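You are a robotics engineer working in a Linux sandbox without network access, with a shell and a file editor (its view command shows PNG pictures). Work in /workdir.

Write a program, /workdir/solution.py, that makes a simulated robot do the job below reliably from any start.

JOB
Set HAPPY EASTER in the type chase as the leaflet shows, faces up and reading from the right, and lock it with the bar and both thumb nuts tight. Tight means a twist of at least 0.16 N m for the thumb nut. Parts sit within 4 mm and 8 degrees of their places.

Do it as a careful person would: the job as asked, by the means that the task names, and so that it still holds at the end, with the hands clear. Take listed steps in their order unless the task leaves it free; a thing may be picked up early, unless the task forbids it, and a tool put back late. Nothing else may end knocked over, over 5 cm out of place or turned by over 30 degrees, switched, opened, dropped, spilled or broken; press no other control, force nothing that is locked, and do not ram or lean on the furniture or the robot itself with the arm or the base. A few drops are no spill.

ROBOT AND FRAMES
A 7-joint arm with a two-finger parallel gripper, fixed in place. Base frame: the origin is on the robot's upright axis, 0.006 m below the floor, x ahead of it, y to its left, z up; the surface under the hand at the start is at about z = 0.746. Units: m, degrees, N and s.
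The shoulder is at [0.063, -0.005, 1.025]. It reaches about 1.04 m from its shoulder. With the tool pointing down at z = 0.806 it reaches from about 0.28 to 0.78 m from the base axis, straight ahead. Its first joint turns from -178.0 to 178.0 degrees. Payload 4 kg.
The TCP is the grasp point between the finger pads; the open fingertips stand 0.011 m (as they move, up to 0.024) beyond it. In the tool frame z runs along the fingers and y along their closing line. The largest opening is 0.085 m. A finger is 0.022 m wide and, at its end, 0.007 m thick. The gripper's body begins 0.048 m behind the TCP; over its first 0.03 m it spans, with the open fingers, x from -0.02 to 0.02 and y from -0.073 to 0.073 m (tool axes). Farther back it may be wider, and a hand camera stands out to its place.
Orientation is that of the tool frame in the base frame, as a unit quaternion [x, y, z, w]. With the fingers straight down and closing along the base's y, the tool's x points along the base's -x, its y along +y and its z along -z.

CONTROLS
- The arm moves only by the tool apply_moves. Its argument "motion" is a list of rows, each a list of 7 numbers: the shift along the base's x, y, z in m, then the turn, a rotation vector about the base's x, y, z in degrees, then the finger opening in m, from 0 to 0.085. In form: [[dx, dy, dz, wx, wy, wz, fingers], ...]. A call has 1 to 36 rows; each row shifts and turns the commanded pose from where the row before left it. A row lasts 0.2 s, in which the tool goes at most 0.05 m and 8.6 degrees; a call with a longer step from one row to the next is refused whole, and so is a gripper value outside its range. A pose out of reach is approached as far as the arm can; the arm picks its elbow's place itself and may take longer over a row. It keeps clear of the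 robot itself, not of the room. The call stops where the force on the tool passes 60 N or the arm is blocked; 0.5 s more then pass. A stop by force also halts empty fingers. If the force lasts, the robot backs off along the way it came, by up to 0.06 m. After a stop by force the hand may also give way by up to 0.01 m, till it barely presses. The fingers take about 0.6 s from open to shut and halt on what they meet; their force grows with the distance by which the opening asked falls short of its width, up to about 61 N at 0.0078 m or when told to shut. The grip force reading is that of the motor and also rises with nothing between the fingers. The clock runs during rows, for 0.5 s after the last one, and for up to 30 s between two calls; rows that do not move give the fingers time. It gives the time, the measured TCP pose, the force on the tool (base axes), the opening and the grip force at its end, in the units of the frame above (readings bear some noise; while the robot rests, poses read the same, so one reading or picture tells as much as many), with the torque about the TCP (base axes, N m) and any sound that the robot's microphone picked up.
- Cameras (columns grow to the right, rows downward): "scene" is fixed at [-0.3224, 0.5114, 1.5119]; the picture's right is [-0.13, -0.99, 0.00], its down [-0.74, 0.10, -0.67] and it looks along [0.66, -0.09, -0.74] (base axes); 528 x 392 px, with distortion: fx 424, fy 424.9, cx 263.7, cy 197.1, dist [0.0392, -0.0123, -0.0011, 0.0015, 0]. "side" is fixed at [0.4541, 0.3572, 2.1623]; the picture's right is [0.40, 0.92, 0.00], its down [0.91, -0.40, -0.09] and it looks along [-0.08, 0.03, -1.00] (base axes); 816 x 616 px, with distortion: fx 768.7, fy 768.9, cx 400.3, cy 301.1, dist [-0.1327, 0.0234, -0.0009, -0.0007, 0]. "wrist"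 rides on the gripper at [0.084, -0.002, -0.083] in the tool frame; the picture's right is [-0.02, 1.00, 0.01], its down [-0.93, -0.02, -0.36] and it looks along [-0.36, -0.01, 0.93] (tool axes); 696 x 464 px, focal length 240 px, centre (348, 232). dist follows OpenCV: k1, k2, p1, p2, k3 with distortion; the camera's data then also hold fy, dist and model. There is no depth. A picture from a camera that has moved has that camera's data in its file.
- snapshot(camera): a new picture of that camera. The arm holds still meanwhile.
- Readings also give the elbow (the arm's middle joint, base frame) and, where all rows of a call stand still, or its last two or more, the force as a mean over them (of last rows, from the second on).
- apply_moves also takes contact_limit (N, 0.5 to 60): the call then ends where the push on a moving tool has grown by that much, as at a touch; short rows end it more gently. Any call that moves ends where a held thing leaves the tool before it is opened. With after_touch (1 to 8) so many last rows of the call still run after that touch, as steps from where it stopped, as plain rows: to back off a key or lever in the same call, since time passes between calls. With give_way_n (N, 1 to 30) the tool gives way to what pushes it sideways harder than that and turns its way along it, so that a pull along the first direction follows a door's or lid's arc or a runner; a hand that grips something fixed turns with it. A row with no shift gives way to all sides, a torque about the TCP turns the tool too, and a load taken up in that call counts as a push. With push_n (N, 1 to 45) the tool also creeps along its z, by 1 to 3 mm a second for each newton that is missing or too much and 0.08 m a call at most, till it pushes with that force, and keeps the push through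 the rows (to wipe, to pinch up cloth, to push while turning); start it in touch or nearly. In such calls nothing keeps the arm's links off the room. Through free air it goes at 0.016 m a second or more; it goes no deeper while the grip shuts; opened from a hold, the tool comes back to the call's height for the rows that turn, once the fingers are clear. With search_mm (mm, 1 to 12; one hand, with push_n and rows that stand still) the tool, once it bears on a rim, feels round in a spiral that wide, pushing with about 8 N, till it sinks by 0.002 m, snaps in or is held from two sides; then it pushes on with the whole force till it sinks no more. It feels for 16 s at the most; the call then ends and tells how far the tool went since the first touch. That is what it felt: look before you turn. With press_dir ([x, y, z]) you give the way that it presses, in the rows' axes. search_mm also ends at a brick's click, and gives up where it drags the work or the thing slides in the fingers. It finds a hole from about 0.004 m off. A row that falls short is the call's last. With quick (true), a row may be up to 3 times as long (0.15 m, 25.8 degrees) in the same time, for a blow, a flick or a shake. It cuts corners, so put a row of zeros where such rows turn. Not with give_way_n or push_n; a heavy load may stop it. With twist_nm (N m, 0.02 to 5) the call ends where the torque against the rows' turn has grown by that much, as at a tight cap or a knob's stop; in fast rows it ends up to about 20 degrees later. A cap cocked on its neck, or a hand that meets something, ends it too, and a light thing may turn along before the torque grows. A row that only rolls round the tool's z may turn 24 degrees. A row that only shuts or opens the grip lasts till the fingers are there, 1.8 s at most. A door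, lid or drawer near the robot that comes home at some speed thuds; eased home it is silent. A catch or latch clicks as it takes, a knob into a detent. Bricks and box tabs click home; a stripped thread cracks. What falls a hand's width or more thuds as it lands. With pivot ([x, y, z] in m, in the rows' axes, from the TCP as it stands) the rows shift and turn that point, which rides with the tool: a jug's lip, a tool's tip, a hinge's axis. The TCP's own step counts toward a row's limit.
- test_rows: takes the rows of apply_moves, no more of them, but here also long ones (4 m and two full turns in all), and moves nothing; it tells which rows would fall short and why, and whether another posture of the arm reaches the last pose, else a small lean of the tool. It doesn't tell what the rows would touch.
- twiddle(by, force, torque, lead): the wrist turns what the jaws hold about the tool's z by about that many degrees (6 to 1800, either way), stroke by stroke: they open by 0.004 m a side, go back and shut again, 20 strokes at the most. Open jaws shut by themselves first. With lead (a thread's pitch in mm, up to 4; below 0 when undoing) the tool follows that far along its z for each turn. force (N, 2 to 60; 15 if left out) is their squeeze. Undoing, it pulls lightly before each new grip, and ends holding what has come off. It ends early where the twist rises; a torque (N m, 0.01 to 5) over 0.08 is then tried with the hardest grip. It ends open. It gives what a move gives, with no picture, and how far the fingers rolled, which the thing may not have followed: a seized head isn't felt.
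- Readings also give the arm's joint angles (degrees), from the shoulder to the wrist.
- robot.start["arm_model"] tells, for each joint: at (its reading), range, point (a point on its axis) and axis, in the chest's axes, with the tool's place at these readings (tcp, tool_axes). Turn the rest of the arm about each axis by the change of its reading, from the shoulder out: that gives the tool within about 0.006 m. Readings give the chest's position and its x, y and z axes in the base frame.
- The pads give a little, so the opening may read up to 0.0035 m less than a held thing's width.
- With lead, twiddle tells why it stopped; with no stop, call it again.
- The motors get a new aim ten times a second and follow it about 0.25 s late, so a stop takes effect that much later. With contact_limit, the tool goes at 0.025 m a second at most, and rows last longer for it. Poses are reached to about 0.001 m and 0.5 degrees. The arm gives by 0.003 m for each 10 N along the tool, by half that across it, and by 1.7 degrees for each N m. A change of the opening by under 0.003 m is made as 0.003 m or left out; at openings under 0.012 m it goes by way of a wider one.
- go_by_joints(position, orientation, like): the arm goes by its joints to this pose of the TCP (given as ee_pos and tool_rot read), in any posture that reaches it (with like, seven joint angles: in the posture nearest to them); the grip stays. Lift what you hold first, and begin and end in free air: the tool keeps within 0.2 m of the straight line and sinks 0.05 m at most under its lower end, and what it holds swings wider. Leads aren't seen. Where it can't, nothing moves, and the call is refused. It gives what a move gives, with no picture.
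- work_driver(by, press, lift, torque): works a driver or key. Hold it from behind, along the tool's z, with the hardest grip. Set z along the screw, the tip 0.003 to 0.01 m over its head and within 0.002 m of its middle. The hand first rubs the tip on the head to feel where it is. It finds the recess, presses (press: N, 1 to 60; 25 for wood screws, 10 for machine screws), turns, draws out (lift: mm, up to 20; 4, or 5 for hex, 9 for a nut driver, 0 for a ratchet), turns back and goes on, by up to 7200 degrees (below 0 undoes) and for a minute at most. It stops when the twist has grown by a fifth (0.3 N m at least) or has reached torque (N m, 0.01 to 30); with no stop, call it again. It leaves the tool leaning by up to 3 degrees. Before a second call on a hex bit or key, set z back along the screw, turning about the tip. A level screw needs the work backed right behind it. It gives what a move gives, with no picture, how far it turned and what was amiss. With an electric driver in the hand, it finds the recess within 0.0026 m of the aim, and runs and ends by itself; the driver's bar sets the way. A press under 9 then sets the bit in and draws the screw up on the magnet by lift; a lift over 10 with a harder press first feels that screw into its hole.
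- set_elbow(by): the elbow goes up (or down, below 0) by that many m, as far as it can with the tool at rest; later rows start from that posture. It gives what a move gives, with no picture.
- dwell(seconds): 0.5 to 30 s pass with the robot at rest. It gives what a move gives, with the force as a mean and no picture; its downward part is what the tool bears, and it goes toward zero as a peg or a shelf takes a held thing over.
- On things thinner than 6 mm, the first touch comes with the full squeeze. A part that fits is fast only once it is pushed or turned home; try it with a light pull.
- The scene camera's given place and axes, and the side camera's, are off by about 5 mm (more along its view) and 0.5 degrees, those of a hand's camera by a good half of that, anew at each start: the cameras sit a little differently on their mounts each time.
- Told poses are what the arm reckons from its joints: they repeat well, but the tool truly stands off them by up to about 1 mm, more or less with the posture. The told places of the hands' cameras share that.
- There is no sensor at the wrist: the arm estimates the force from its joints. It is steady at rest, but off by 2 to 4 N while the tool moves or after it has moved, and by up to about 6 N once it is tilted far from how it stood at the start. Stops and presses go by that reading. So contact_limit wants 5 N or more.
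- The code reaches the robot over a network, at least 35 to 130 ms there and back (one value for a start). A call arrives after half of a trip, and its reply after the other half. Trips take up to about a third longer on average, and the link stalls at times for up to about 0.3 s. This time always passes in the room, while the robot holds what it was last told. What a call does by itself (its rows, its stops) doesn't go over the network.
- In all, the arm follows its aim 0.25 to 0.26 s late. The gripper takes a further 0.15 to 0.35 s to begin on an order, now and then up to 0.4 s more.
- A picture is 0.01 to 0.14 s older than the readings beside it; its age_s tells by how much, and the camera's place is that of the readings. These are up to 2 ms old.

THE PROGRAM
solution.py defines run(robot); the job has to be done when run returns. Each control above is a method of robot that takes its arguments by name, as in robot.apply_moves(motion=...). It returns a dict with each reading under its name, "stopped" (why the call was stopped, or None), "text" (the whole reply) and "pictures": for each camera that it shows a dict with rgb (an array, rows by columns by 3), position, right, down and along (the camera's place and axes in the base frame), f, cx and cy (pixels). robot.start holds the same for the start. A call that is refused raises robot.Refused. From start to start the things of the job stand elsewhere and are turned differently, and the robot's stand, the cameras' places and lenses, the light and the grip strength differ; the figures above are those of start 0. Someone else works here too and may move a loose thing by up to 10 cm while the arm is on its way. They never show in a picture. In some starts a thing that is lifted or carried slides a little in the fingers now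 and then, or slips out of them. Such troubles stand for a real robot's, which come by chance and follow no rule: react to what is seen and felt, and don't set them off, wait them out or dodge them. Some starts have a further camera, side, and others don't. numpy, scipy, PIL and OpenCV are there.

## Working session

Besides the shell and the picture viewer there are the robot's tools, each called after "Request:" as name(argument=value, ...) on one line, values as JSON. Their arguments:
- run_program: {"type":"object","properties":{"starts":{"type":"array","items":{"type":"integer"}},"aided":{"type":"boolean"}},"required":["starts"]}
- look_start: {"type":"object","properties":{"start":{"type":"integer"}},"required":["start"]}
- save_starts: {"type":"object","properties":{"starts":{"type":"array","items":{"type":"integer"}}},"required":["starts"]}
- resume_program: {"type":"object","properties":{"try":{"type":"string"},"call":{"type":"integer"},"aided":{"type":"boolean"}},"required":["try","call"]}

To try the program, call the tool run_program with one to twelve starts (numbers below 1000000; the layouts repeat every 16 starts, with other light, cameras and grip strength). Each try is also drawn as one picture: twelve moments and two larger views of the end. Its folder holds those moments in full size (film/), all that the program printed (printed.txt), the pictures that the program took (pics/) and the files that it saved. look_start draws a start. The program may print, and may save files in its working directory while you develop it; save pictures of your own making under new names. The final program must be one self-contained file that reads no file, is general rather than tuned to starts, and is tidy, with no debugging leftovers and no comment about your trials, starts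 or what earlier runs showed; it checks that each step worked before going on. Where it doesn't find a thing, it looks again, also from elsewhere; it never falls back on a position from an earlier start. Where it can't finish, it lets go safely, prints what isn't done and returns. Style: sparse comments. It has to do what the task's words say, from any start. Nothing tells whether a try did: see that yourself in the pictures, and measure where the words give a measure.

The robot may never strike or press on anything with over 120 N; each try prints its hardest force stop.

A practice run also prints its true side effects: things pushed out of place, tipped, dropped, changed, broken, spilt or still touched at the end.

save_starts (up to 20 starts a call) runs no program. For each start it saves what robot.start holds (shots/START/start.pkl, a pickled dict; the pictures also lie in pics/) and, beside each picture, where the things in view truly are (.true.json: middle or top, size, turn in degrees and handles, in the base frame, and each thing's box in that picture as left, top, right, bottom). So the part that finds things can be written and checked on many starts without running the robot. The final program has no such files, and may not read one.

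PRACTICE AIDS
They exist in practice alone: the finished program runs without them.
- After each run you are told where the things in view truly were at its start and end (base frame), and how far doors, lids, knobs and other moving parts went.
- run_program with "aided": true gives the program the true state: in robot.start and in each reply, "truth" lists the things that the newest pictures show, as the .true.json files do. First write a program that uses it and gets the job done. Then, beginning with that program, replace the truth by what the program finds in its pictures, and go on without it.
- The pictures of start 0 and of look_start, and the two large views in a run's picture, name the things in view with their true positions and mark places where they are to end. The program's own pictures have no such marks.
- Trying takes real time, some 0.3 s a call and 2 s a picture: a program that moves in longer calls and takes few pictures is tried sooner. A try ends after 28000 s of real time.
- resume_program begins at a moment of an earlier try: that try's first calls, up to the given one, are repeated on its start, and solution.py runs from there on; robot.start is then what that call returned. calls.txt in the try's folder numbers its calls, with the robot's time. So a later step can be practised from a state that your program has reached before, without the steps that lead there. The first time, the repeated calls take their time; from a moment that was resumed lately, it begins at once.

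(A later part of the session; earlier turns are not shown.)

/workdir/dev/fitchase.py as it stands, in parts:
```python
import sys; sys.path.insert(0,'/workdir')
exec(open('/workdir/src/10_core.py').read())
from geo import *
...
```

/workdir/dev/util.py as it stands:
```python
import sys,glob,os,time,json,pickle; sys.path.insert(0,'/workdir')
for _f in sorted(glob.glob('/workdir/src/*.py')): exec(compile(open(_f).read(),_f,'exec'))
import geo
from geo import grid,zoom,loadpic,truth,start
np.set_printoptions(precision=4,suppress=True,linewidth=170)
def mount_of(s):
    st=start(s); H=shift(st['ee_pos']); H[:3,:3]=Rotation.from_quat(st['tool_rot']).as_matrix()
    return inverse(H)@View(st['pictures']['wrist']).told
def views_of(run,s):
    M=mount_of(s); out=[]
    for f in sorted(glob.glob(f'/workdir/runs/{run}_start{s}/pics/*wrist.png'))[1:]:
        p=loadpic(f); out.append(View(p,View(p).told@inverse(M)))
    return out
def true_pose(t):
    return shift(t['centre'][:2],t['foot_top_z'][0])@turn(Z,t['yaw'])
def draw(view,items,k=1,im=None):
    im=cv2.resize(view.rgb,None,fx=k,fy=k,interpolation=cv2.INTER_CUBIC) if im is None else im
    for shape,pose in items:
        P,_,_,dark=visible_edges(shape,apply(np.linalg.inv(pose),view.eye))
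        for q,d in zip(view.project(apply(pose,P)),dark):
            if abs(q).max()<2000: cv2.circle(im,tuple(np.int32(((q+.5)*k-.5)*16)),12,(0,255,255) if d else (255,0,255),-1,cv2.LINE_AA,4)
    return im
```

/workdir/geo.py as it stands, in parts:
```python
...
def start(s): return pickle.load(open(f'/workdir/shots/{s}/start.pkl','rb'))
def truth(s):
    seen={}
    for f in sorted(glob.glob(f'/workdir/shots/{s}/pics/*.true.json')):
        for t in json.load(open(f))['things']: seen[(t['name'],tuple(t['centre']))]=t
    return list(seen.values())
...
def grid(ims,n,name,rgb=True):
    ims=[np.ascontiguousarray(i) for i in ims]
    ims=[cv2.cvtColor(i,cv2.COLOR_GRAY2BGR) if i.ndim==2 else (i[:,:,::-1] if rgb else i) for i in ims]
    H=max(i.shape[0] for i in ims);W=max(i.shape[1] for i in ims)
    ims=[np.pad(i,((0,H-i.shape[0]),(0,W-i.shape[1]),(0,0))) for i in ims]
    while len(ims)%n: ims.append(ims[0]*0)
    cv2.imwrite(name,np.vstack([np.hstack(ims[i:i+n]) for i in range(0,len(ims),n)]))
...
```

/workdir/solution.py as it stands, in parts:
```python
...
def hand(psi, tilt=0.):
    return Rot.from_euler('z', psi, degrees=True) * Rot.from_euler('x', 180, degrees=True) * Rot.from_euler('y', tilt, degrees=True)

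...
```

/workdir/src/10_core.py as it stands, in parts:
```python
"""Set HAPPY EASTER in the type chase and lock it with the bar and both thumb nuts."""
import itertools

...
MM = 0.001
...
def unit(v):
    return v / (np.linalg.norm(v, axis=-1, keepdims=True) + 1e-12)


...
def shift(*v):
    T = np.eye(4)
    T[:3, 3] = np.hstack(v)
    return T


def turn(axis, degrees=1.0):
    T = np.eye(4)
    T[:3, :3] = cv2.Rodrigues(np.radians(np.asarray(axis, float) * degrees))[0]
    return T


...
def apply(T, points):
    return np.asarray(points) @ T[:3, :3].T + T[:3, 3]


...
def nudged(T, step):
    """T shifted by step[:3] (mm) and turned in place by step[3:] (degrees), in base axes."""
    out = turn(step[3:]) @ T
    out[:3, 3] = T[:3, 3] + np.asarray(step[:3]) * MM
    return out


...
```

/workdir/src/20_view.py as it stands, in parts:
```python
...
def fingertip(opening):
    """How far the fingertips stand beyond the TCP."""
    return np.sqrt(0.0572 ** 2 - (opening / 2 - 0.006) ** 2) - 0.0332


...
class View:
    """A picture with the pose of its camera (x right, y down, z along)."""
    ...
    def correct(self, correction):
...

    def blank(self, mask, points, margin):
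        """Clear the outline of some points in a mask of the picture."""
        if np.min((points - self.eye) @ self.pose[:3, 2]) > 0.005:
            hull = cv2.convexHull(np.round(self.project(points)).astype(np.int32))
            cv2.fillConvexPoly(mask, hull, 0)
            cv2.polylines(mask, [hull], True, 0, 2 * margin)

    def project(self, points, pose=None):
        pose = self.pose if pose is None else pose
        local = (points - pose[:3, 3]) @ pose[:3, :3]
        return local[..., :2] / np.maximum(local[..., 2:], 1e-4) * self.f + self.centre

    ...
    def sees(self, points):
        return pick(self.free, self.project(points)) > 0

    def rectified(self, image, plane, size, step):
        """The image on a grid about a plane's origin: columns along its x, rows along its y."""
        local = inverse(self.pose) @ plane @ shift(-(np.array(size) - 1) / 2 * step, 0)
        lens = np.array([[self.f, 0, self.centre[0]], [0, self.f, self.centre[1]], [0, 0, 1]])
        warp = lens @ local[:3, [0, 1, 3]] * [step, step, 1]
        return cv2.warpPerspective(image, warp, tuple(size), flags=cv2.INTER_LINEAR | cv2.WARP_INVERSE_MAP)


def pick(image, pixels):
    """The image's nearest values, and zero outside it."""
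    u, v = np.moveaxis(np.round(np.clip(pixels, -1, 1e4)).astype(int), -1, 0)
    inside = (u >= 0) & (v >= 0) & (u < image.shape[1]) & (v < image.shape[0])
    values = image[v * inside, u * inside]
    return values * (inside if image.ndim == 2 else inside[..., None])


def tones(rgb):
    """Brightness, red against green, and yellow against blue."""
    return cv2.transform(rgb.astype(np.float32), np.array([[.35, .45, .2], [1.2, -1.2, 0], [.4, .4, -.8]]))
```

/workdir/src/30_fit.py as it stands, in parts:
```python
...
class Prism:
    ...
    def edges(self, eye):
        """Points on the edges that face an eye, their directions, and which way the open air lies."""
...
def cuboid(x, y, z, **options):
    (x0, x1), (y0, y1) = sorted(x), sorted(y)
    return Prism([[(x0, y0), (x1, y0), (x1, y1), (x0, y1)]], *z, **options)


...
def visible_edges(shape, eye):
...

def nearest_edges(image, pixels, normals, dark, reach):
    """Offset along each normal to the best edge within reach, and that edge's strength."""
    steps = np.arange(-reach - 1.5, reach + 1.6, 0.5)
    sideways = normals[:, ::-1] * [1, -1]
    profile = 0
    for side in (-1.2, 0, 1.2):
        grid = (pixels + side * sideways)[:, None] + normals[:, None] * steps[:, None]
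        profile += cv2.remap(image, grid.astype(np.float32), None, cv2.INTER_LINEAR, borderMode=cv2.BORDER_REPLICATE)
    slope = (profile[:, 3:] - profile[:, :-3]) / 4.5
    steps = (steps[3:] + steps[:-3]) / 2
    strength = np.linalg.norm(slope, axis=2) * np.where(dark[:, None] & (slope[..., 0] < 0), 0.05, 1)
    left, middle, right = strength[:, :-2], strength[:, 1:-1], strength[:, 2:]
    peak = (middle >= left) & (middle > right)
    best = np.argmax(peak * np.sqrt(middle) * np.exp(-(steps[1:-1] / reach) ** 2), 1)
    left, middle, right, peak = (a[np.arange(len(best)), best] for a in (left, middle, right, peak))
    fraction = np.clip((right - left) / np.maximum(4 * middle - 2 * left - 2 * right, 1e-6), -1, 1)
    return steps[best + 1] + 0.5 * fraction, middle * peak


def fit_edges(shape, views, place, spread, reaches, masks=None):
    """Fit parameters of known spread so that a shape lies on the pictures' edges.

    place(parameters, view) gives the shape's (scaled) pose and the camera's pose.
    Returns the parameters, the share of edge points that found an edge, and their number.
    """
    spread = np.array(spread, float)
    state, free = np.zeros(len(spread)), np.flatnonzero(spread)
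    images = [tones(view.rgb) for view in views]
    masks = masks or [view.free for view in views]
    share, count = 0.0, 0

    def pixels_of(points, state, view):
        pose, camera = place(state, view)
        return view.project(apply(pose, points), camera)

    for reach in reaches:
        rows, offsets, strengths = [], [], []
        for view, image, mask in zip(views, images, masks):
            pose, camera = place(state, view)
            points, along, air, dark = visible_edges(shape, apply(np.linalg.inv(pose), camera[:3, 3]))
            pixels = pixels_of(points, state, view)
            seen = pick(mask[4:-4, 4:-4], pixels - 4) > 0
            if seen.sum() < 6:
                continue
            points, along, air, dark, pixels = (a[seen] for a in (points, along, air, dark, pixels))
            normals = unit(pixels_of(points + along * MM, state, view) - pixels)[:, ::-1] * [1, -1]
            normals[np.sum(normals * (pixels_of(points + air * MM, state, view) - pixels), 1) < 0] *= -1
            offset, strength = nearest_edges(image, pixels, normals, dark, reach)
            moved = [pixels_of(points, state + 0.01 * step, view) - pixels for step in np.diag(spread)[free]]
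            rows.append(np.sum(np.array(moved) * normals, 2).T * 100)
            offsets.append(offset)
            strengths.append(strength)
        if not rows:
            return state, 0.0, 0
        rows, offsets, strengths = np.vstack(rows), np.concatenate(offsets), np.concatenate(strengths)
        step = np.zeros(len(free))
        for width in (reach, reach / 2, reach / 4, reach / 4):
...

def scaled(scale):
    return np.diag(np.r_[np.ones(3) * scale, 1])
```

View /workdir/v/a.jpg

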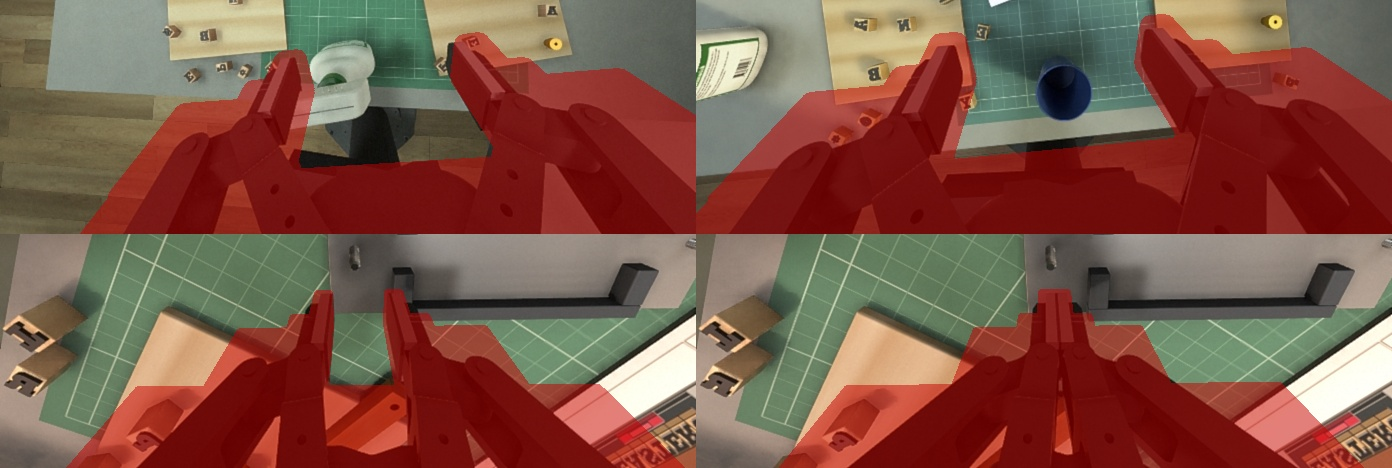

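Request:
run_program(starts=[2], aided=true)

```text
start 2: the program ran to its end; ended at 147 s after 143 calls; force stops 0; side effects: none; picture: runs/005_start2/film.png
truly, at the start (base frame, m): type chase middle [0.498, 0.004, 0.751], turned 133.0 degrees; daisy ornament block middle [0.593, 0.315, 0.756], turned 142.0 degrees; letter h block middle [0.59, -0.217, 0.749], turned 136.0 degrees; letter a block middle [0.328, 0.276, 0.749], turned -66.0 degrees; letter p block middle [0.345, 0.375, 0.749], turned 81.0 degrees; letter p block middle [0.274, -0.257, 0.749], turned 95.0 degrees; letter y block middle [0.424, -0.291, 0.756], turned -116.0 degrees; daisy ornament block middle [0.325, -0.196, 0.749], turned 112.0 degrees; letter e block middle [0.585, 0.214, 0.756], turned -75.0 degrees; letter a block middle [0.517, 0.187, 0.756], turned -117.0 degrees; letter s block middle [0.457, 0.186, 0.756], turned -65.0 degrees; letter t block middle [0.278, -0.184, 0.749], turned -118.0 degrees; letter e block middle [0.558, 0.316, 0.756], turned -8.0 degrees; letter r block middle [0.592, -0.162, 0.749], turned -53.0 degrees; egg ornament block middle [0.658, 0.223, 0.749], turned 105.0 degrees; lock bar middle [0.504, -0.317, 0.751], turned -75.0 degrees
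truly, at the end (base frame, m): type chase middle [0.498, 0.004, 0.751], turned 133.0 degrees; daisy ornament block middle [0.593, 0.315, 0.756], turned 142.0 degrees; letter h block middle [0.59, -0.217, 0.749], turned 136.0 degrees; letter a block middle [0.328, 0.276, 0.749], turned -66.0 degrees; letter p block middle [0.345, 0.375, 0.749], turned 81.0 degrees; letter p block middle [0.274, -0.257, 0.749], turned 95.0 degrees; letter y block middle [0.424, -0.291, 0.756], turned -116.0 degrees; daisy ornament block middle [0.325, -0.196, 0.749], turned 112.0 degrees; letter e block middle [0.585, 0.214, 0.756], turned -75.0 degrees; letter a block middle [0.517, 0.187, 0.756], turned -117.0 degrees; letter s block middle [0.457, 0.186, 0.756], turned -65.0 degrees; letter t block middle [0.278, -0.184, 0.749], turned -118.0 degrees; letter e block middle [0.558, 0.316, 0.756], turned -8.0 degrees; letter r block middle [0.592, -0.162, 0.749], turned -53.0 degrees; egg ornament block middle [0.658, 0.223, 0.749], turned 105.0 degrees; lock bar middle [0.504, -0.317, 0.751], turned -75.0 degrees
```

```bash
cd /workdir; cat > dev/geofit.py <<'E'
from dev.util import *
import inspect
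def geofit(make,knots,views,place,spread,reaches,rounds=4,free=None):
    """knots: 3 lists of coordinates (mm); fits them too"""
    src=open('/workdir/src/30_fit.py').read()
    src=src[src.index('def fit_edges'):src.index('def scaled')].replace('apply(pose, points), camera','apply(pose, WARP(points,state)), camera')
    knots=[np.array(k,float) for k in knots]; n=len(spread); base=np.zeros(n)
    for r in range(rounds):
        def split(st): return np.split(st[n:],np.cumsum([len(k) for k in knots])[:-1])
        def WARP(P,st):
            Q=P.copy()
            for a,d in enumerate(split(st)):
                if len(d): Q[:,a]+=np.sign(P[:,a])*np.interp(abs(P[:,a])/MM,np.r_[0,knots[a]],np.r_[0,d])*MM
            return Q
        g=dict(globals(),WARP=WARP); exec(src,g)
        st,share,cnt=g['fit_edges'](make(*knots),views,lambda s,v:place(s[:n]+base,v),np.r_[spread,[1.5]*sum(map(len,knots))],reaches if r==0 else (3,2,2,1.5))
        base+=st[:n]; knots=[k+d for k,d in zip(knots,split(st))]
    print(np.round(base,2),[np.round(k,2) for k in knots],round(share,3),cnt)
    return base,knots
def make(x,y,z):
    S=[cuboid((-x[2],x[2]),(-y[3],y[3]),(0,z[0]),step=4)]
    for s in (1,-1):
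        S.append(cuboid((-x[1],x[1]),(s*y[1],s*y[2]),z,dark=True,step=3))
        for t in (1,-1): S.append(cuboid((t*x[0],t*x[1]),(s*y[0],s*y[1]),z,dark=True,step=3))
    return S
if __name__=='__main__':
    V=views_of('005',2)[:10]
    T0=true_pose([t for t in truth(2) if 'chase' in t['name']][0])
    def place(s,v): return nudged(T0,np.r_[s[:3],s[10:12],s[3]]), v.told@nudged(np.eye(4),s[4:10])
    for VV in (V[::2],V[1::2],V):
        b,k=geofit(make,[[64,75,116.5],[12.5,36.8,46.4,48],[3,15]],VV,place,[2,2,2,1,3,3,3,.3,.3,.3,.1,.1],(14,10,8,6,4,3,2))
    pickle.dump((b,k),open('dev/cal2.pkl','wb'))
    ims=[]
    for v in V: v.correct(nudged(np.eye(4),b[4:10]))
    T=place(b,V[0])[0]
    for v in V:
        print(*fit_edges(make(*k),[v],lambda s,v:(nudged(T,s),v.pose),[2,2,2,0,0,1],(3,2,2,1.5)))
    grid([draw(v,[(make(*k),T)]) for v in V[:4]],2,'v/a.jpg')
E
python3 -m dev.geofit
```

```text
[ 0.01 -0.6   1.3   0.67 -1.    3.91 -0.35 -0.25 -0.1  -0.6  -0.06 -0.1 ] [array([ 64.61,  76.21, 114.74]), array([12.61, 37.16, 46.46, 47.37]), array([ 5.  , 14.11])] 0.752 1450
[-0.22 -0.61  3.07  0.08 -1.81  3.77  0.47 -0.15  0.04  0.07 -0.15 -0.04] [array([ 64.7 ,  76.45, 114.66]), array([12.64, 37.24, 46.63, 47.32]), array([ 2.27, 11.09])] 0.752 1329
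[-0.14 -0.44  4.13  0.29 -1.6   3.83  0.51 -0.19 -0.   -0.17 -0.15 -0.01] [array([ 64.47,  76.15, 114.44]), array([12.53, 37.12, 46.38, 47.16]), array([ 1.77, 10.71])] 0.745 2749
[0.0792 0.0539 0.1635 0.     0.     0.0551] 0.7086419753086419 287
[-0.0787  0.019   0.1644  0.      0.     -0.0223] 0.6949152542372882 246
[0.0924 0.1077 0.004  0.     0.     0.0521] 0.7244318181818182 255
[-0.0431 -0.0412 -0.1703  0.      0.      0.0063] 0.7427536231884058 205
[ 0.101  -0.5593  0.1589  0.      0.     -0.0432] 0.7004830917874396 290
[ 0.119   0.3924  0.7301  0.      0.     -0.0047] 0.7467700258397932 289
[ 0.211  -0.2314 -0.2755  0.      0.     -0.0485] 0.7838479809976246 330
[ 0.023   0.031   0.0392  0.      0.     -0.0084] 0.8329297820823245 344
[-0.1105 -0.0744 -0.1524  0.      0.     -0.0007] 0.7904191616766467 264
[-0.2612 -0.1909 -0.1065  0.      0.     -0.0395] 0.8028985507246377 277
```

View /workdir/v/a.jpg

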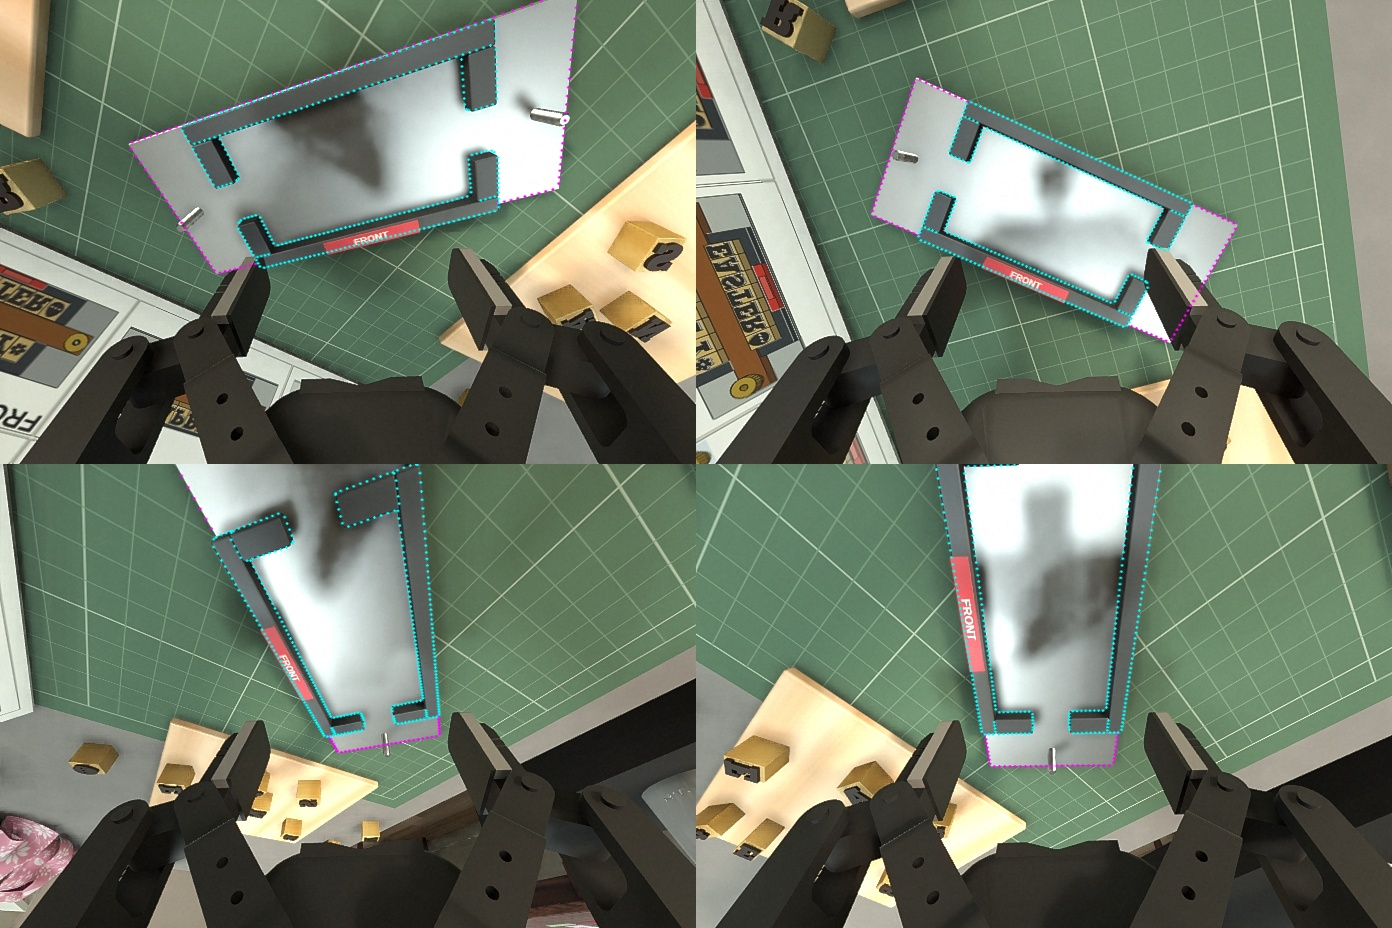

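```bash
cd /workdir; python3 -c "
from dev.util import *
V=views_of('005',2)
b,k=pickle.load(open('dev/cal2.pkl','rb'))
L=pickle.load(open('runs/005_start2/log.pkl','rb'))
print([r['width'] for r,q in L[9:15]])
print(np.round(np.array([np.array(r['ee_pos'])-q[:3] for r,q in L[:16]]).T*1000,1))
ims=[]
for i in (3,12):
    v=V[i]; v.correct(nudged(np.eye(4),b[4:10])); w=L[i][0]['width']; h=w*500; t=fingertip(w)*1000
    S=[cuboid((-11,11),(s*h,s*(h+7)),(t-37.5,t)) for s in (1,-1)]
    im=draw(v,[(S,v.hand)],5); ims.append(im[230*5:370*5,220*5:540*5])
grid(ims,1,'v/a.jpg')
"
```

```text
[0.0853, 0.0598, 0.0401, 0.0245, 0.0, 0.0853]
[[-0.5  0.1 -0.2  0.1  7.9  7.4  7.7  7.3  7.3  7.2  7.2  7.2  7.2  7.2  7.2  8.3]
 [ 0.3  0.5 -0.2 -0.1  5.   4.8  5.5  5.3  5.6  6.   6.   6.   6.   6.   6.   6. ]
 [ 0.1  0.4  0.6  0.6 -4.3 -4.6 -4.7 -3.8 -4.2 -4.6 -4.6 -4.6 -4.6 -4.6 -4.6 -3.6]]
```

View /workdir/v/a.jpg

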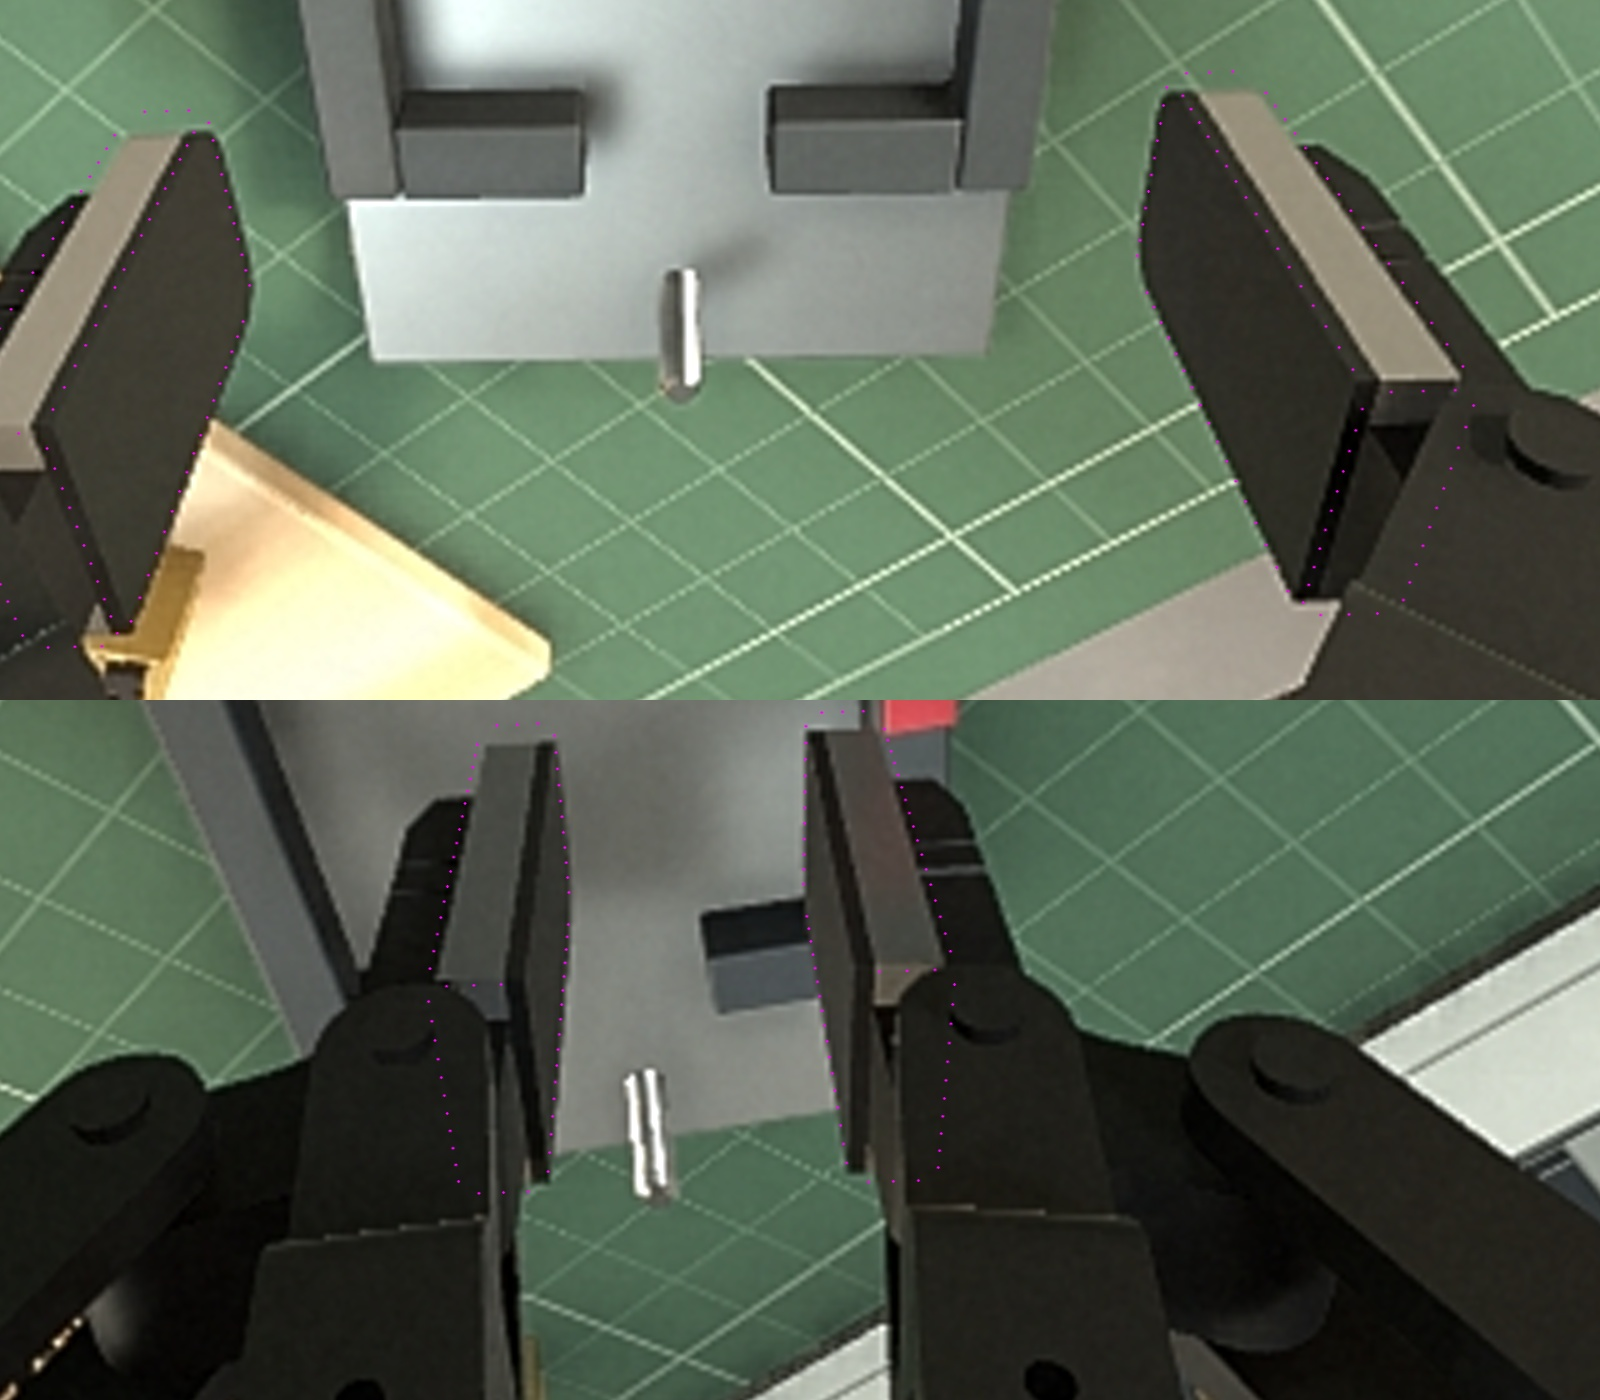

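```bash
cd /workdir; python3 - <<'E'
import re
s=open('src/30_fit.py').read()
s=s.replace('''def fit_edges(shape, views, place, spread, reaches, masks=None):
    """Fit parameters of known spread so that a shape lies on the pictures' edges.

    place(parameters, view) gives the shape's (scaled) pose and the camera's pose.
    Returns''','''def fit_edges(sightings, spread, reaches):
    """Fit parameters of known spread so that shapes lie on the pictures' edges.

    A sighting is (shape, view, mask, place); place(parameters, view) gives the shape's and the camera's pose.
    Returns''')
s=s.replace('''    images = [tones(view.rgb) for view in views]
    masks = masks or [view.free for view in views]
    share, count = 0.0, 0

    def pixels_of(points, state, view):
        pose, camera = place(state, view)
        return view.project(apply(pose, points), camera)

''','''    share, count = 0.0, 0
''')
s=s.replace('''        for view, image, mask in zip(views, images, masks):
''','''        for shape, view, mask, place in sightings:
            def pixels_of(points, state):
                pose, camera = place(state, view)
                return view.project(apply(pose, points), camera)

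''').replace(', state, view)',', state)').replace('step, view)','step)').replace('nearest_edges(image, pixels, normals, dark, reach)\n','nearest_edges(view.rgb, pixels, normals, dark, reach)\n')
s=s.replace('''        profile += cv2.remap(image, grid.astype(np.float32), None, cv2.INTER_LINEAR, borderMode=cv2.BORDER_REPLICATE)''','''        profile += tones(cv2.remap(image, np.float32(grid), None, cv2.INTER_LINEAR, borderMode=cv2.BORDER_REPLICATE))''')
open('src/30_fit.py','w').write(s)
s=open('dev/geofit.py').read()
s=s.replace("g['fit_edges'](make(*knots),views,lambda s,v:place(s[:n]+base,v),","g['fit_edges']([(S,v,v.free,lambda s,v:place(s[:n]+base,v)) for S in [make(*knots)] for v in views],")
s=s[:s.index("if __name__")]+'''if __name__=='__main__':
    L=pickle.load(open('runs/005_start2/log.pkl','rb')); print(L[4][0]['text'][:600])
    T0=true_pose([t for t in truth(2) if 'chase' in t['name']][0])
    A=views_of('005',2); del A[4]
    V=[v for v in A[:9]+A[14:]+views_of('004',2) if v.sees(T0[:3,3][None])[0]]; print(len(V))
    def place(s,v): return nudged(T0,np.r_[s[:3],s[10:12],s[3]]), v.told@nudged(np.eye(4),s[4:10])@np.diag([1+s[12]/100,1+s[12]/100,1,1])
    for VV,sf in ((V,1),(V[::2],0),(V[1::2],0),(V,0)):
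        b,k=geofit(make,[[65,77,116.5],[12.7,37.5,47,48],[4,13.5]],VV,place,[2,2,2,1,3,3,3,.3,.3,.3,.1,.1,sf],(14,10,8,6,4,3,2),3)
    pickle.dump((b,k),open('dev/cal2.pkl','wb'))
    for v in V: v.correct(nudged(np.eye(4),b[4:10]))
    T=place(b,V[0])[0]
    print(np.round([fit_edges([(make(*k),v,v.free,lambda s,v:(nudged(T,s),v.pose))],[2,2,2,0,0,1],(3,2,2,1.5))[0][[0,1,2,5]] for v in V],1).T)
'''
open('dev/geofit.py','w').write(s)
E
time python3 -m dev.geofit
```

```text
time_s: 12.0
ee_pos: [0.4375, 0.009, 0.83]
tool_rot: [0.966, -0.07, 0.247, 0.017]
force: [-1.6, -1.5, 0.3]
wrist_torque: [0.04, -0.21, 0.12]
width: 0.0853
gripper_force: 0.0
joint angles: [17.9, 23.9, 13.8, 145.1, -5.2, -16.3, -9.5]
elbow: [0.2249, 0.048, 1.409]
out of reach, approached as far as the arm can: row 7 (row 7: joint 4 at its end (1 is at the shoulder); short by 0.008 m and 8.0 degrees)
joints allow a turn about the tool's z of: [230.0, -220.0]
chest position: [-0.0001, 0.0, 1.0248]
chest axes: [[1.0, 0.0, 0.0], [0.0, 1.0, 0.0], [0.0, 0.0, 1.0]]
24
[-0.12 -0.4   5.71  0.12 -1.11  3.72 -1.11 -0.25 -0.15 -0.07 -0.14  0.02  0.4 ] [array([ 64.96,  76.63, 115.37]), array([12.74, 37.46, 46.78, 47.7 ]), array([-0.29,  8.8 ])] 0.759 5481
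[-0.06 -0.29  5.26  0.1  -0.94  4.1  -0.74 -0.19 -0.19 -0.05 -0.08 -0.03  0.  ] [array([ 64.97,  76.64, 115.37]), array([12.76, 37.53, 46.74, 47.7 ]), array([0.59, 9.74])] 0.788 3100
[-0.22 -0.52  3.79  0.15 -1.28  3.84 -0.2  -0.22 -0.14 -0.05 -0.14 -0.09  0.  ] [array([ 65.11,  76.66, 115.56]), array([12.7 , 37.5 , 46.96, 47.72]), array([ 1.21, 10.5 ])] 0.801 2578
[-0.08 -0.37  5.84  0.14 -1.03  3.98 -0.6  -0.2  -0.18 -0.06 -0.18  0.04  0.  ] [array([ 64.99,  76.64, 115.44]), array([12.76, 37.48, 46.73, 47.68]), array([-0.22,  8.92])] 0.751 5415
[[-0.  -0.  -0.1 -0.3  0.1  0.4  0.  -0.2 -0.3 -0.4 -1.2 -0.3  0.  -0.4  0.   0.3  0.6  0.   0.  -0.1 -0.1  0.1 -0.   0.6]
 [ 0.1  0.1  0.1 -0.2  0.3 -0.2 -0.1 -0.1 -0.2 -0.4 -0.9 -0.3 -0.3 -0.5  0.  -1.5 -0.2 -0.2 -0.1 -0.2 -0.2 -0.3 -0.   0.1]
 [ 0.2  0.  -0.1 -0.4  0.  -0.   0.1 -0.1  0.  -0.5 -0.9 -0.5 -0.5 -1.  -0.5  0.7  1.5  1.7  0.5  0.4  0.   0.5  0.2  1.4]
 [-0.   0.  -0.   0.  -0.   0.  -0.   0.  -0.1  0.3  0.1  0.1  0.1  0.1 -0.1  0.  -0.  -0.1 -0.  -0.  -0.   0.1 -0.1 -0.1]]
real	0m7.974s
user	0m13.274s
sys	0m0.140s
```

```bash
cd /workdir; cat > dev/pads.py <<'E'
from dev.util import *
import os
def pads(w,tip,L=35,hw=11):
    h=w*500
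    return [cuboid((-hw,hw),(s*h,s*(h+6.6)),(tip-L,tip),step=1.5) for s in (1,-1)]
S=sorted(map(int,os.listdir('shots')))
def view0(s):
    st=start(s); H=shift(st['ee_pos']); H[:3,:3]=Rotation.from_quat(st['tool_rot']).as_matrix()
    return View(st['pictures']['wrist'],H,st['width'])
V=[view0(s) for s in S]
for L,hw in ((33,11),(35,11),(36,11),(37.5,11),(36,10.5),(36,11.5)):
    R=[];ims=[]
    for v in V:
        P=pads(v.opening,9,L,hw)
        best=None
        for d in itertools.product((-3,0,3),(-3,0,3)):
            d=np.r_[d,0,0,0,0]
            st,sh,c=fit_edges([(P,v,v.free*0+1,lambda s,v:(v.hand,v.told@nudged(np.eye(4),s+d)))],[3,3,3,.05,.05,.05],(6,4,3,2,1.5))
            if best is None or sh>best[1]: best=(st+d,sh)
        R.append(np.r_[best[0][:3],best[1]])
        v.correct(nudged(np.eye(4),best[0])); ims.append(draw(v,[(P,v.hand)],4)[225*4:390*4,230*4:330*4])
    R=np.array(R);print(L,hw,R.mean(0),R.std(0))
    if (L,hw)==(36,11): grid(ims[:8],4,'v/a.jpg'); print(R[:3])
E
export OMP_NUM_THREADS=1 OPENBLAS_NUM_THREADS=1; time python3 -m dev.pads
```

```text
33 11 [0.3865 0.8333 0.8612 0.6182] [1.559  1.8934 1.4192 0.084 ]
35 11 [0.4661 1.0865 0.7424 0.6487] [1.4638 1.9242 1.762  0.0933]
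36 11 [0.4589 1.0503 0.6713 0.6582] [1.5167 2.1245 1.4934 0.1114]
[[-1.211  -1.3557  0.3872  0.5333]
 [ 2.7928  0.2431  0.8613  0.7583]
 [-1.6663  4.4464 -1.1436  0.7   ]]
37.5 11 [0.5176 0.9021 0.3378 0.6981] [1.5523 1.9905 1.526  0.1353]
36 10.5 [0.5692 1.1299 0.6852 0.6052] [1.7725 2.2261 1.483  0.086 ]
36 11.5 [ 0.792  -0.1847  0.0264  0.5477] [1.9466 2.3843 1.3874 0.0584]
real	0m19.969s
user	0m19.454s
sys	0m1.551s
```

View /workdir/v/a.jpg

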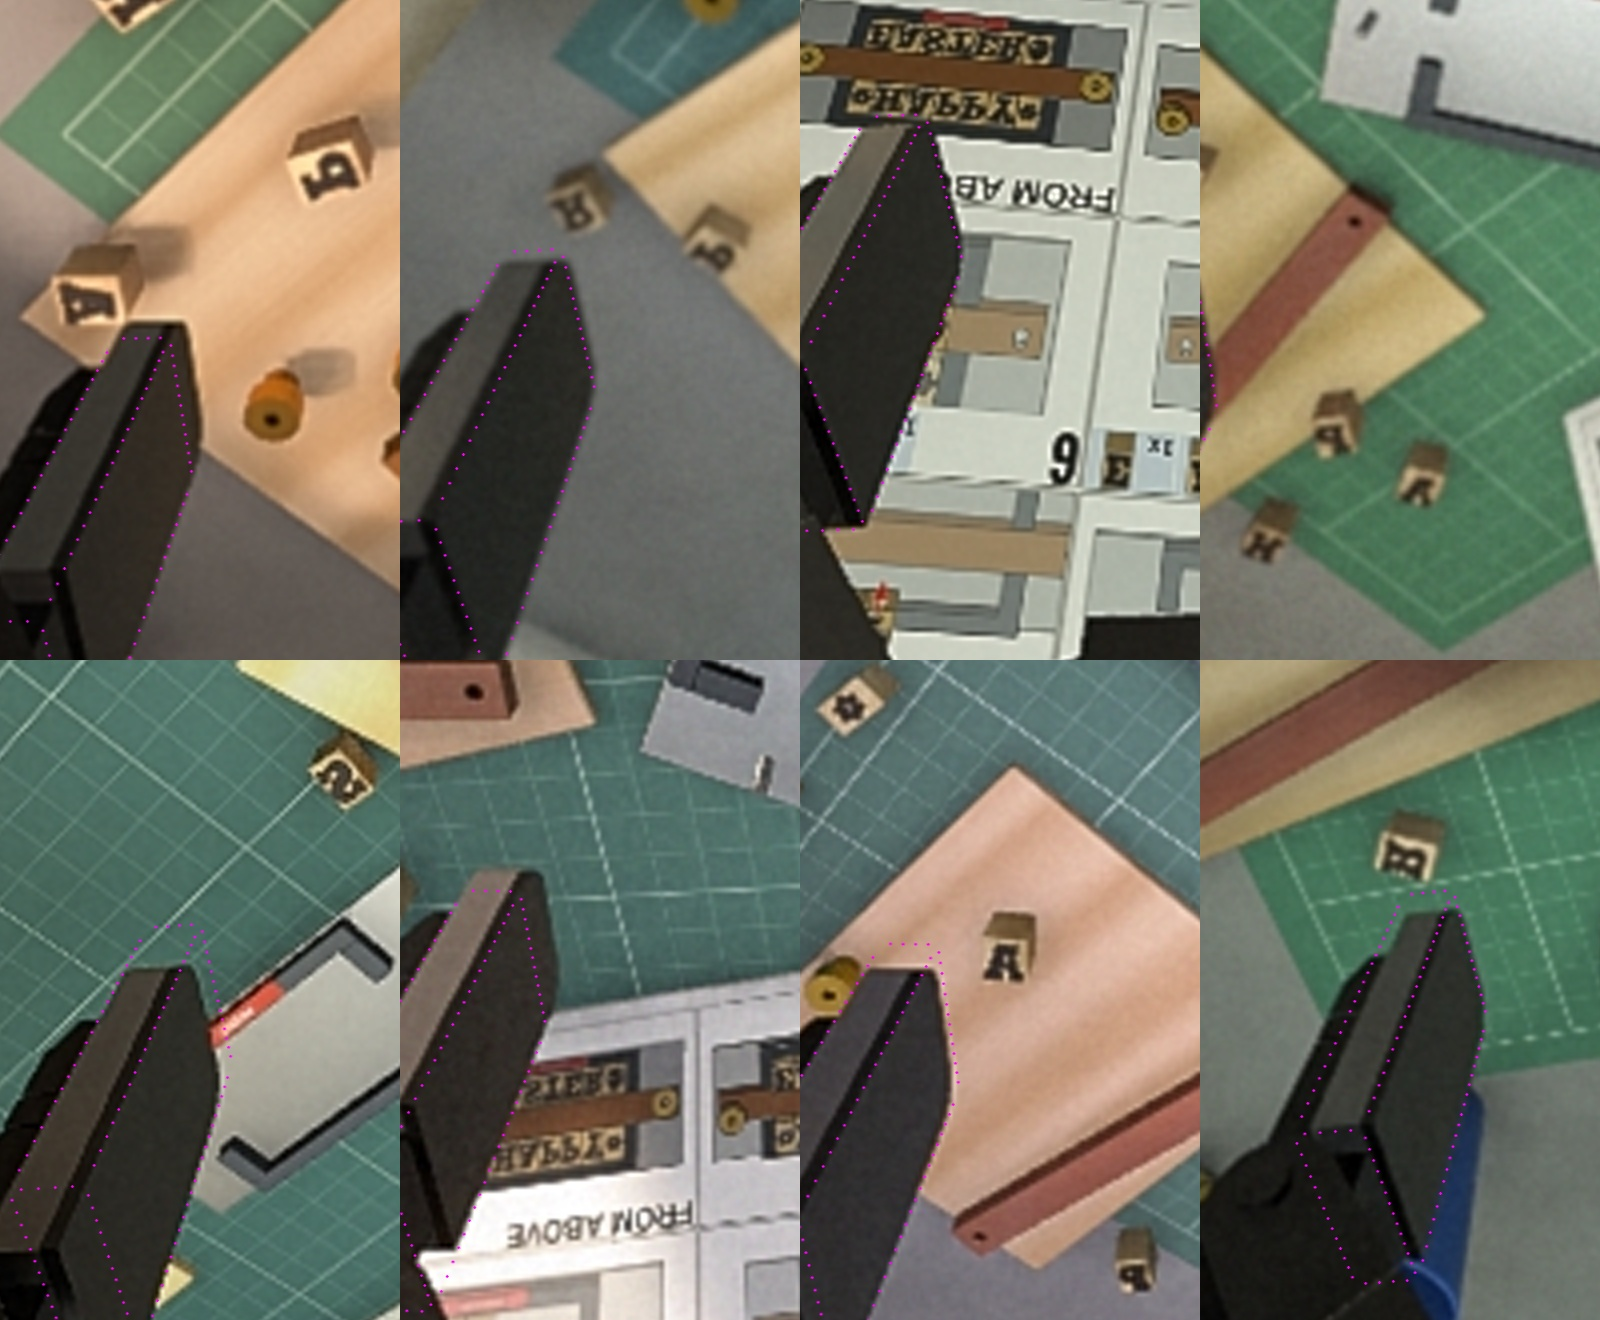

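```bash
cd /workdir; python3 - <<'E'
s=open('src/30_fit.py').read()
s=s.replace('''def scaled(scale):''','''def edge_scores(shape, pose, offsets, view, mask=None):
    """How well the shape lies on edges, from -1 to 1, for each of many shifts of its pose."""
    points, along, _, _ = visible_edges(shape, apply(np.linalg.inv(pose), view.eye))
    points, ahead = apply(pose, points), apply(pose, points + along * MM)
    u, v = unit(view.project(ahead) - view.project(points)).T
    pixels = view.project(points + offsets[:, None])
    match = np.sum(pick(view.grain, pixels) * np.c_[v * v - u * u, -2 * u * v], 2)
    return np.mean(match * pick(view.free if mask is None else mask, pixels), 1) / 127


def lattice(*axes):
    return np.stack(np.meshgrid(*axes, indexing="ij"), -1).reshape(-1, len(axes))


def around(reach, step):
    return np.arange(-reach, reach + step / 2, step)


def scaled(scale):''')
open('src/30_fit.py','w').write(s)
s=open('src/20_view.py').read()
s=s.replace('''    def blank(self''','''    @functools.cached_property
    def grain(self):
        """Each pixel's edge direction as a doubled-angle vector, longer for a clearer edge."""
        smooth = cv2.GaussianBlur(tones(self.rgb), (0, 0), 0.9)
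        u, v = (cv2.Sobel(smooth, cv2.CV_32F, a, 1 - a, scale=1 / 8) for a in (1, 0))
        doubled = np.dstack([(u * u - v * v).sum(2), 2 * (u * v).sum(2)])
        size = np.sqrt(np.linalg.norm(doubled, axis=2, keepdims=True))
        return np.int8(127 * doubled / (size * size + 3 * size + 4))

    def blank(self''')
open('src/20_view.py','w').write(s)
s=open('src/10_core.py').read()
open('src/10_core.py','w').write(s.replace('import itertools','import functools\nimport itertools'))
s=open('dev/util.py').read()
open('dev/util.py','w').write("import os\nos.environ['OMP_NUM_THREADS']=os.environ['OPENBLAS_NUM_THREADS']='1'\n"+s)
s=open('dev/pads.py').read()
s=s[:s.index('for L,hw')].replace('step=1.5','step=1.5,dark=True')+'''
for L,hw,tip,dw in ((37.5,11,9,0),(37.5,10.5,9,0),(37.5,11.5,9,0),(37.5,11,8,0),(37.5,11,8,.0005),(37.5,11,8,-.0005)):
    R=[];ims=[]
    for v in V:
        v.correct(np.eye(4))
        P=pads(v.opening+dw,tip,L,hw); one=v.free*0+1
        O=lattice(around(7,.7),around(7,.7),around(4,1))
        d=np.r_[O[edge_scores(P,v.hand,-O@v.pose[:3,:3].T*MM,v,one).argmax()],0,0,0]
        st,sh,c=fit_edges([(P,v,one,lambda s,v:(v.hand,v.told@nudged(np.eye(4),s+d)))],[3,3,3,.05,.05,.05],(6,4,3,2,1.5))
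        R.append(np.r_[(st+d)[:3],sh])
        v.correct(nudged(np.eye(4),st+d)); ims.append(draw(v,[(P,v.hand)],4)[245*4:370*4,230*4:330*4])
    R=np.array(R);print(L,hw,tip,dw,R.mean(0),R.std(0),R[2])
    if (L,hw,tip,dw)==(37.5,11,8,0): grid(ims[:3]+ims[4:9],4,'v/a.jpg')
'''
open('dev/pads.py','w').write(s)
E
time python3 -m dev.pads
```

```text
37.5 11 9 0 [ 0.3667  1.4321 -0.2855  0.5149] [1.5719 1.435  3.2741 0.0655] [-1.733   5.2131 -2.3898  0.5549]
37.5 10.5 9 0 [ 0.4337  1.1237 -0.2798  0.5554] [1.4907 1.4341 3.4388 0.066 ] [-1.7535  4.7501 -2.6014  0.6768]
37.5 11.5 9 0 [ 0.2989  1.7789 -0.1227  0.5051] [1.7178 1.6717 3.2536 0.0701] [-1.6947  5.6992 -2.0445  0.5417]
37.5 11 8 0 [ 0.3764  1.8051 -1.0834  0.5098] [1.5673 1.4758 3.1186 0.0675] [-1.7354  5.7064 -3.2483  0.5549]
37.5 11 8 0.0005 [ 0.4363  1.5899 -1.523   0.5279] [1.4941 1.517  3.2783 0.0684] [-1.77    5.5071 -3.8901  0.561 ]
37.5 11 8 -0.0005 [ 0.3891  2.1056 -0.4993  0.4909] [1.5767 1.4362 3.1221 0.0579] [-1.7173  5.8017 -2.4614  0.5305]
real	0m17.900s
user	0m17.216s
sys	0m1.066s
```

View /workdir/v/a.jpg

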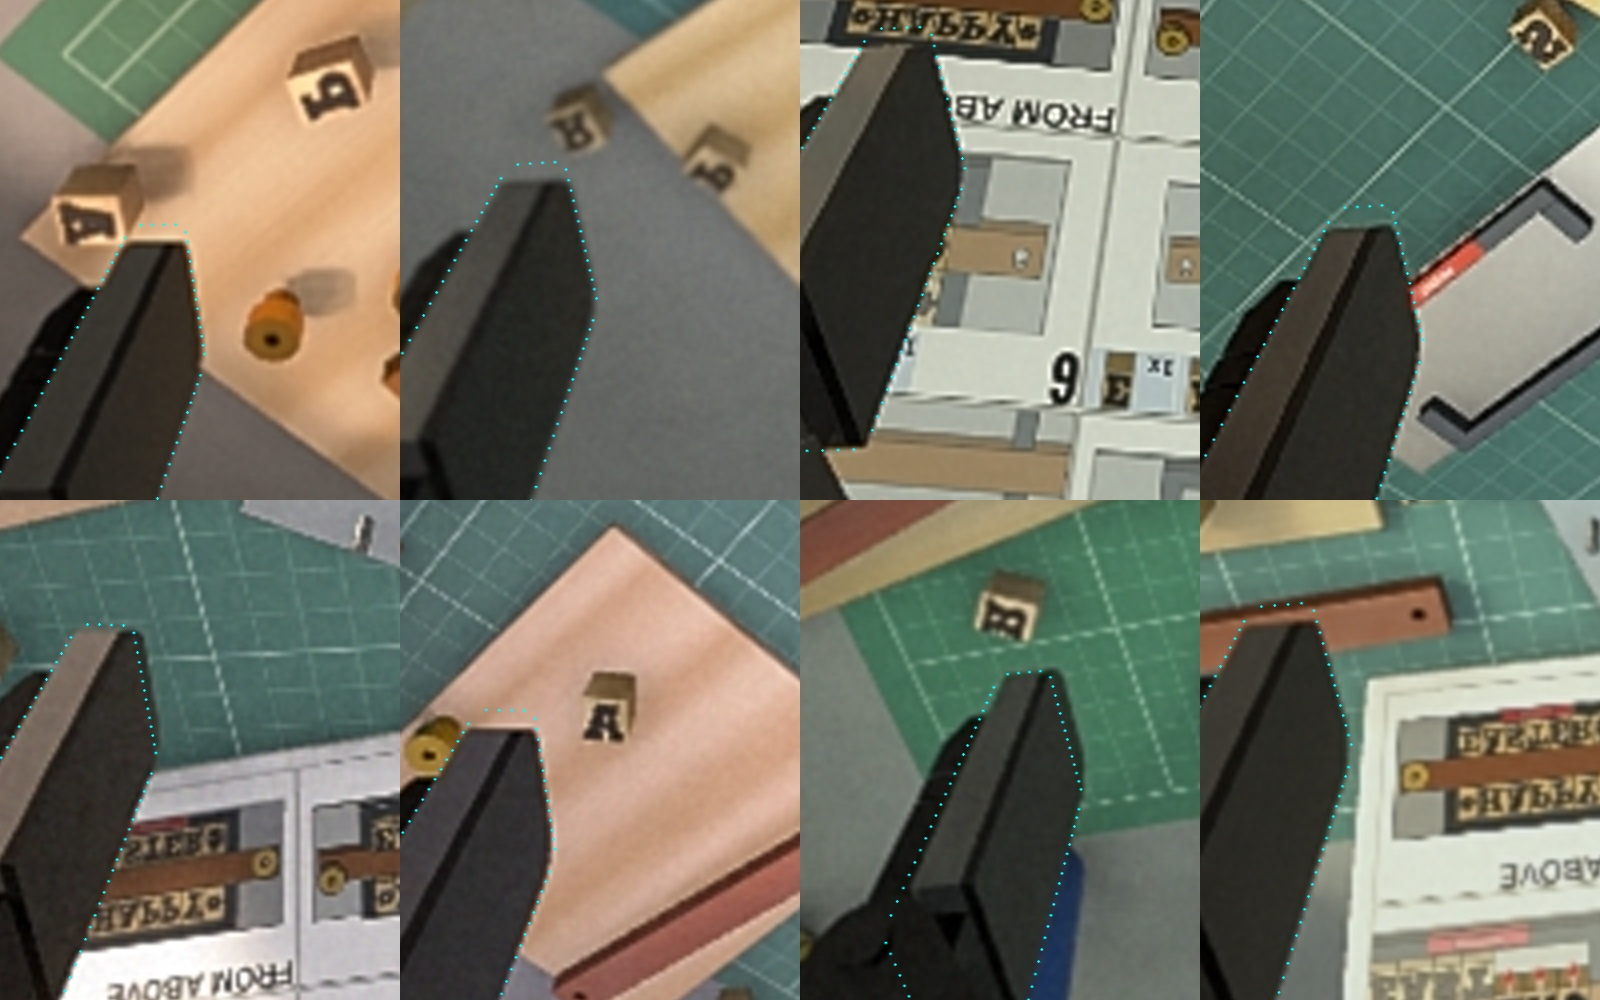

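```bash
cd /workdir; python3 -c "
from dev.util import *
V=views_of('005',2)
b,k=pickle.load(open('dev/cal2.pkl','rb'))
L=pickle.load(open('runs/005_start2/log.pkl','rb'))
mean=np.uint8(np.mean([v.rgb for v in V[:10]+V[14:]],0))
ims=[]
for i,s in ((3,1),(3,-1),(10,1),(11,1),(12,1)):
    v=V[i]; v.correct(nudged(np.eye(4),b[4:10])); w=L[i][0]['width']
    im=v.rectified(mean if i==3 else v.rgb,v.hand@shift(0,s*w/2,0)@turn(X,90),(301,701),.0001)
    for x in (40,150,260): im[::6,x]=(255,0,0)
    for z in range(50,701,100): im[z,::6]=(255,0,0)
    im[int(350+fingertip(w)*1e4),::3]=(255,255,0)
    ims.append(im)
grid(ims,5,'v/a.jpg')
"
```

```text
(no output)
```

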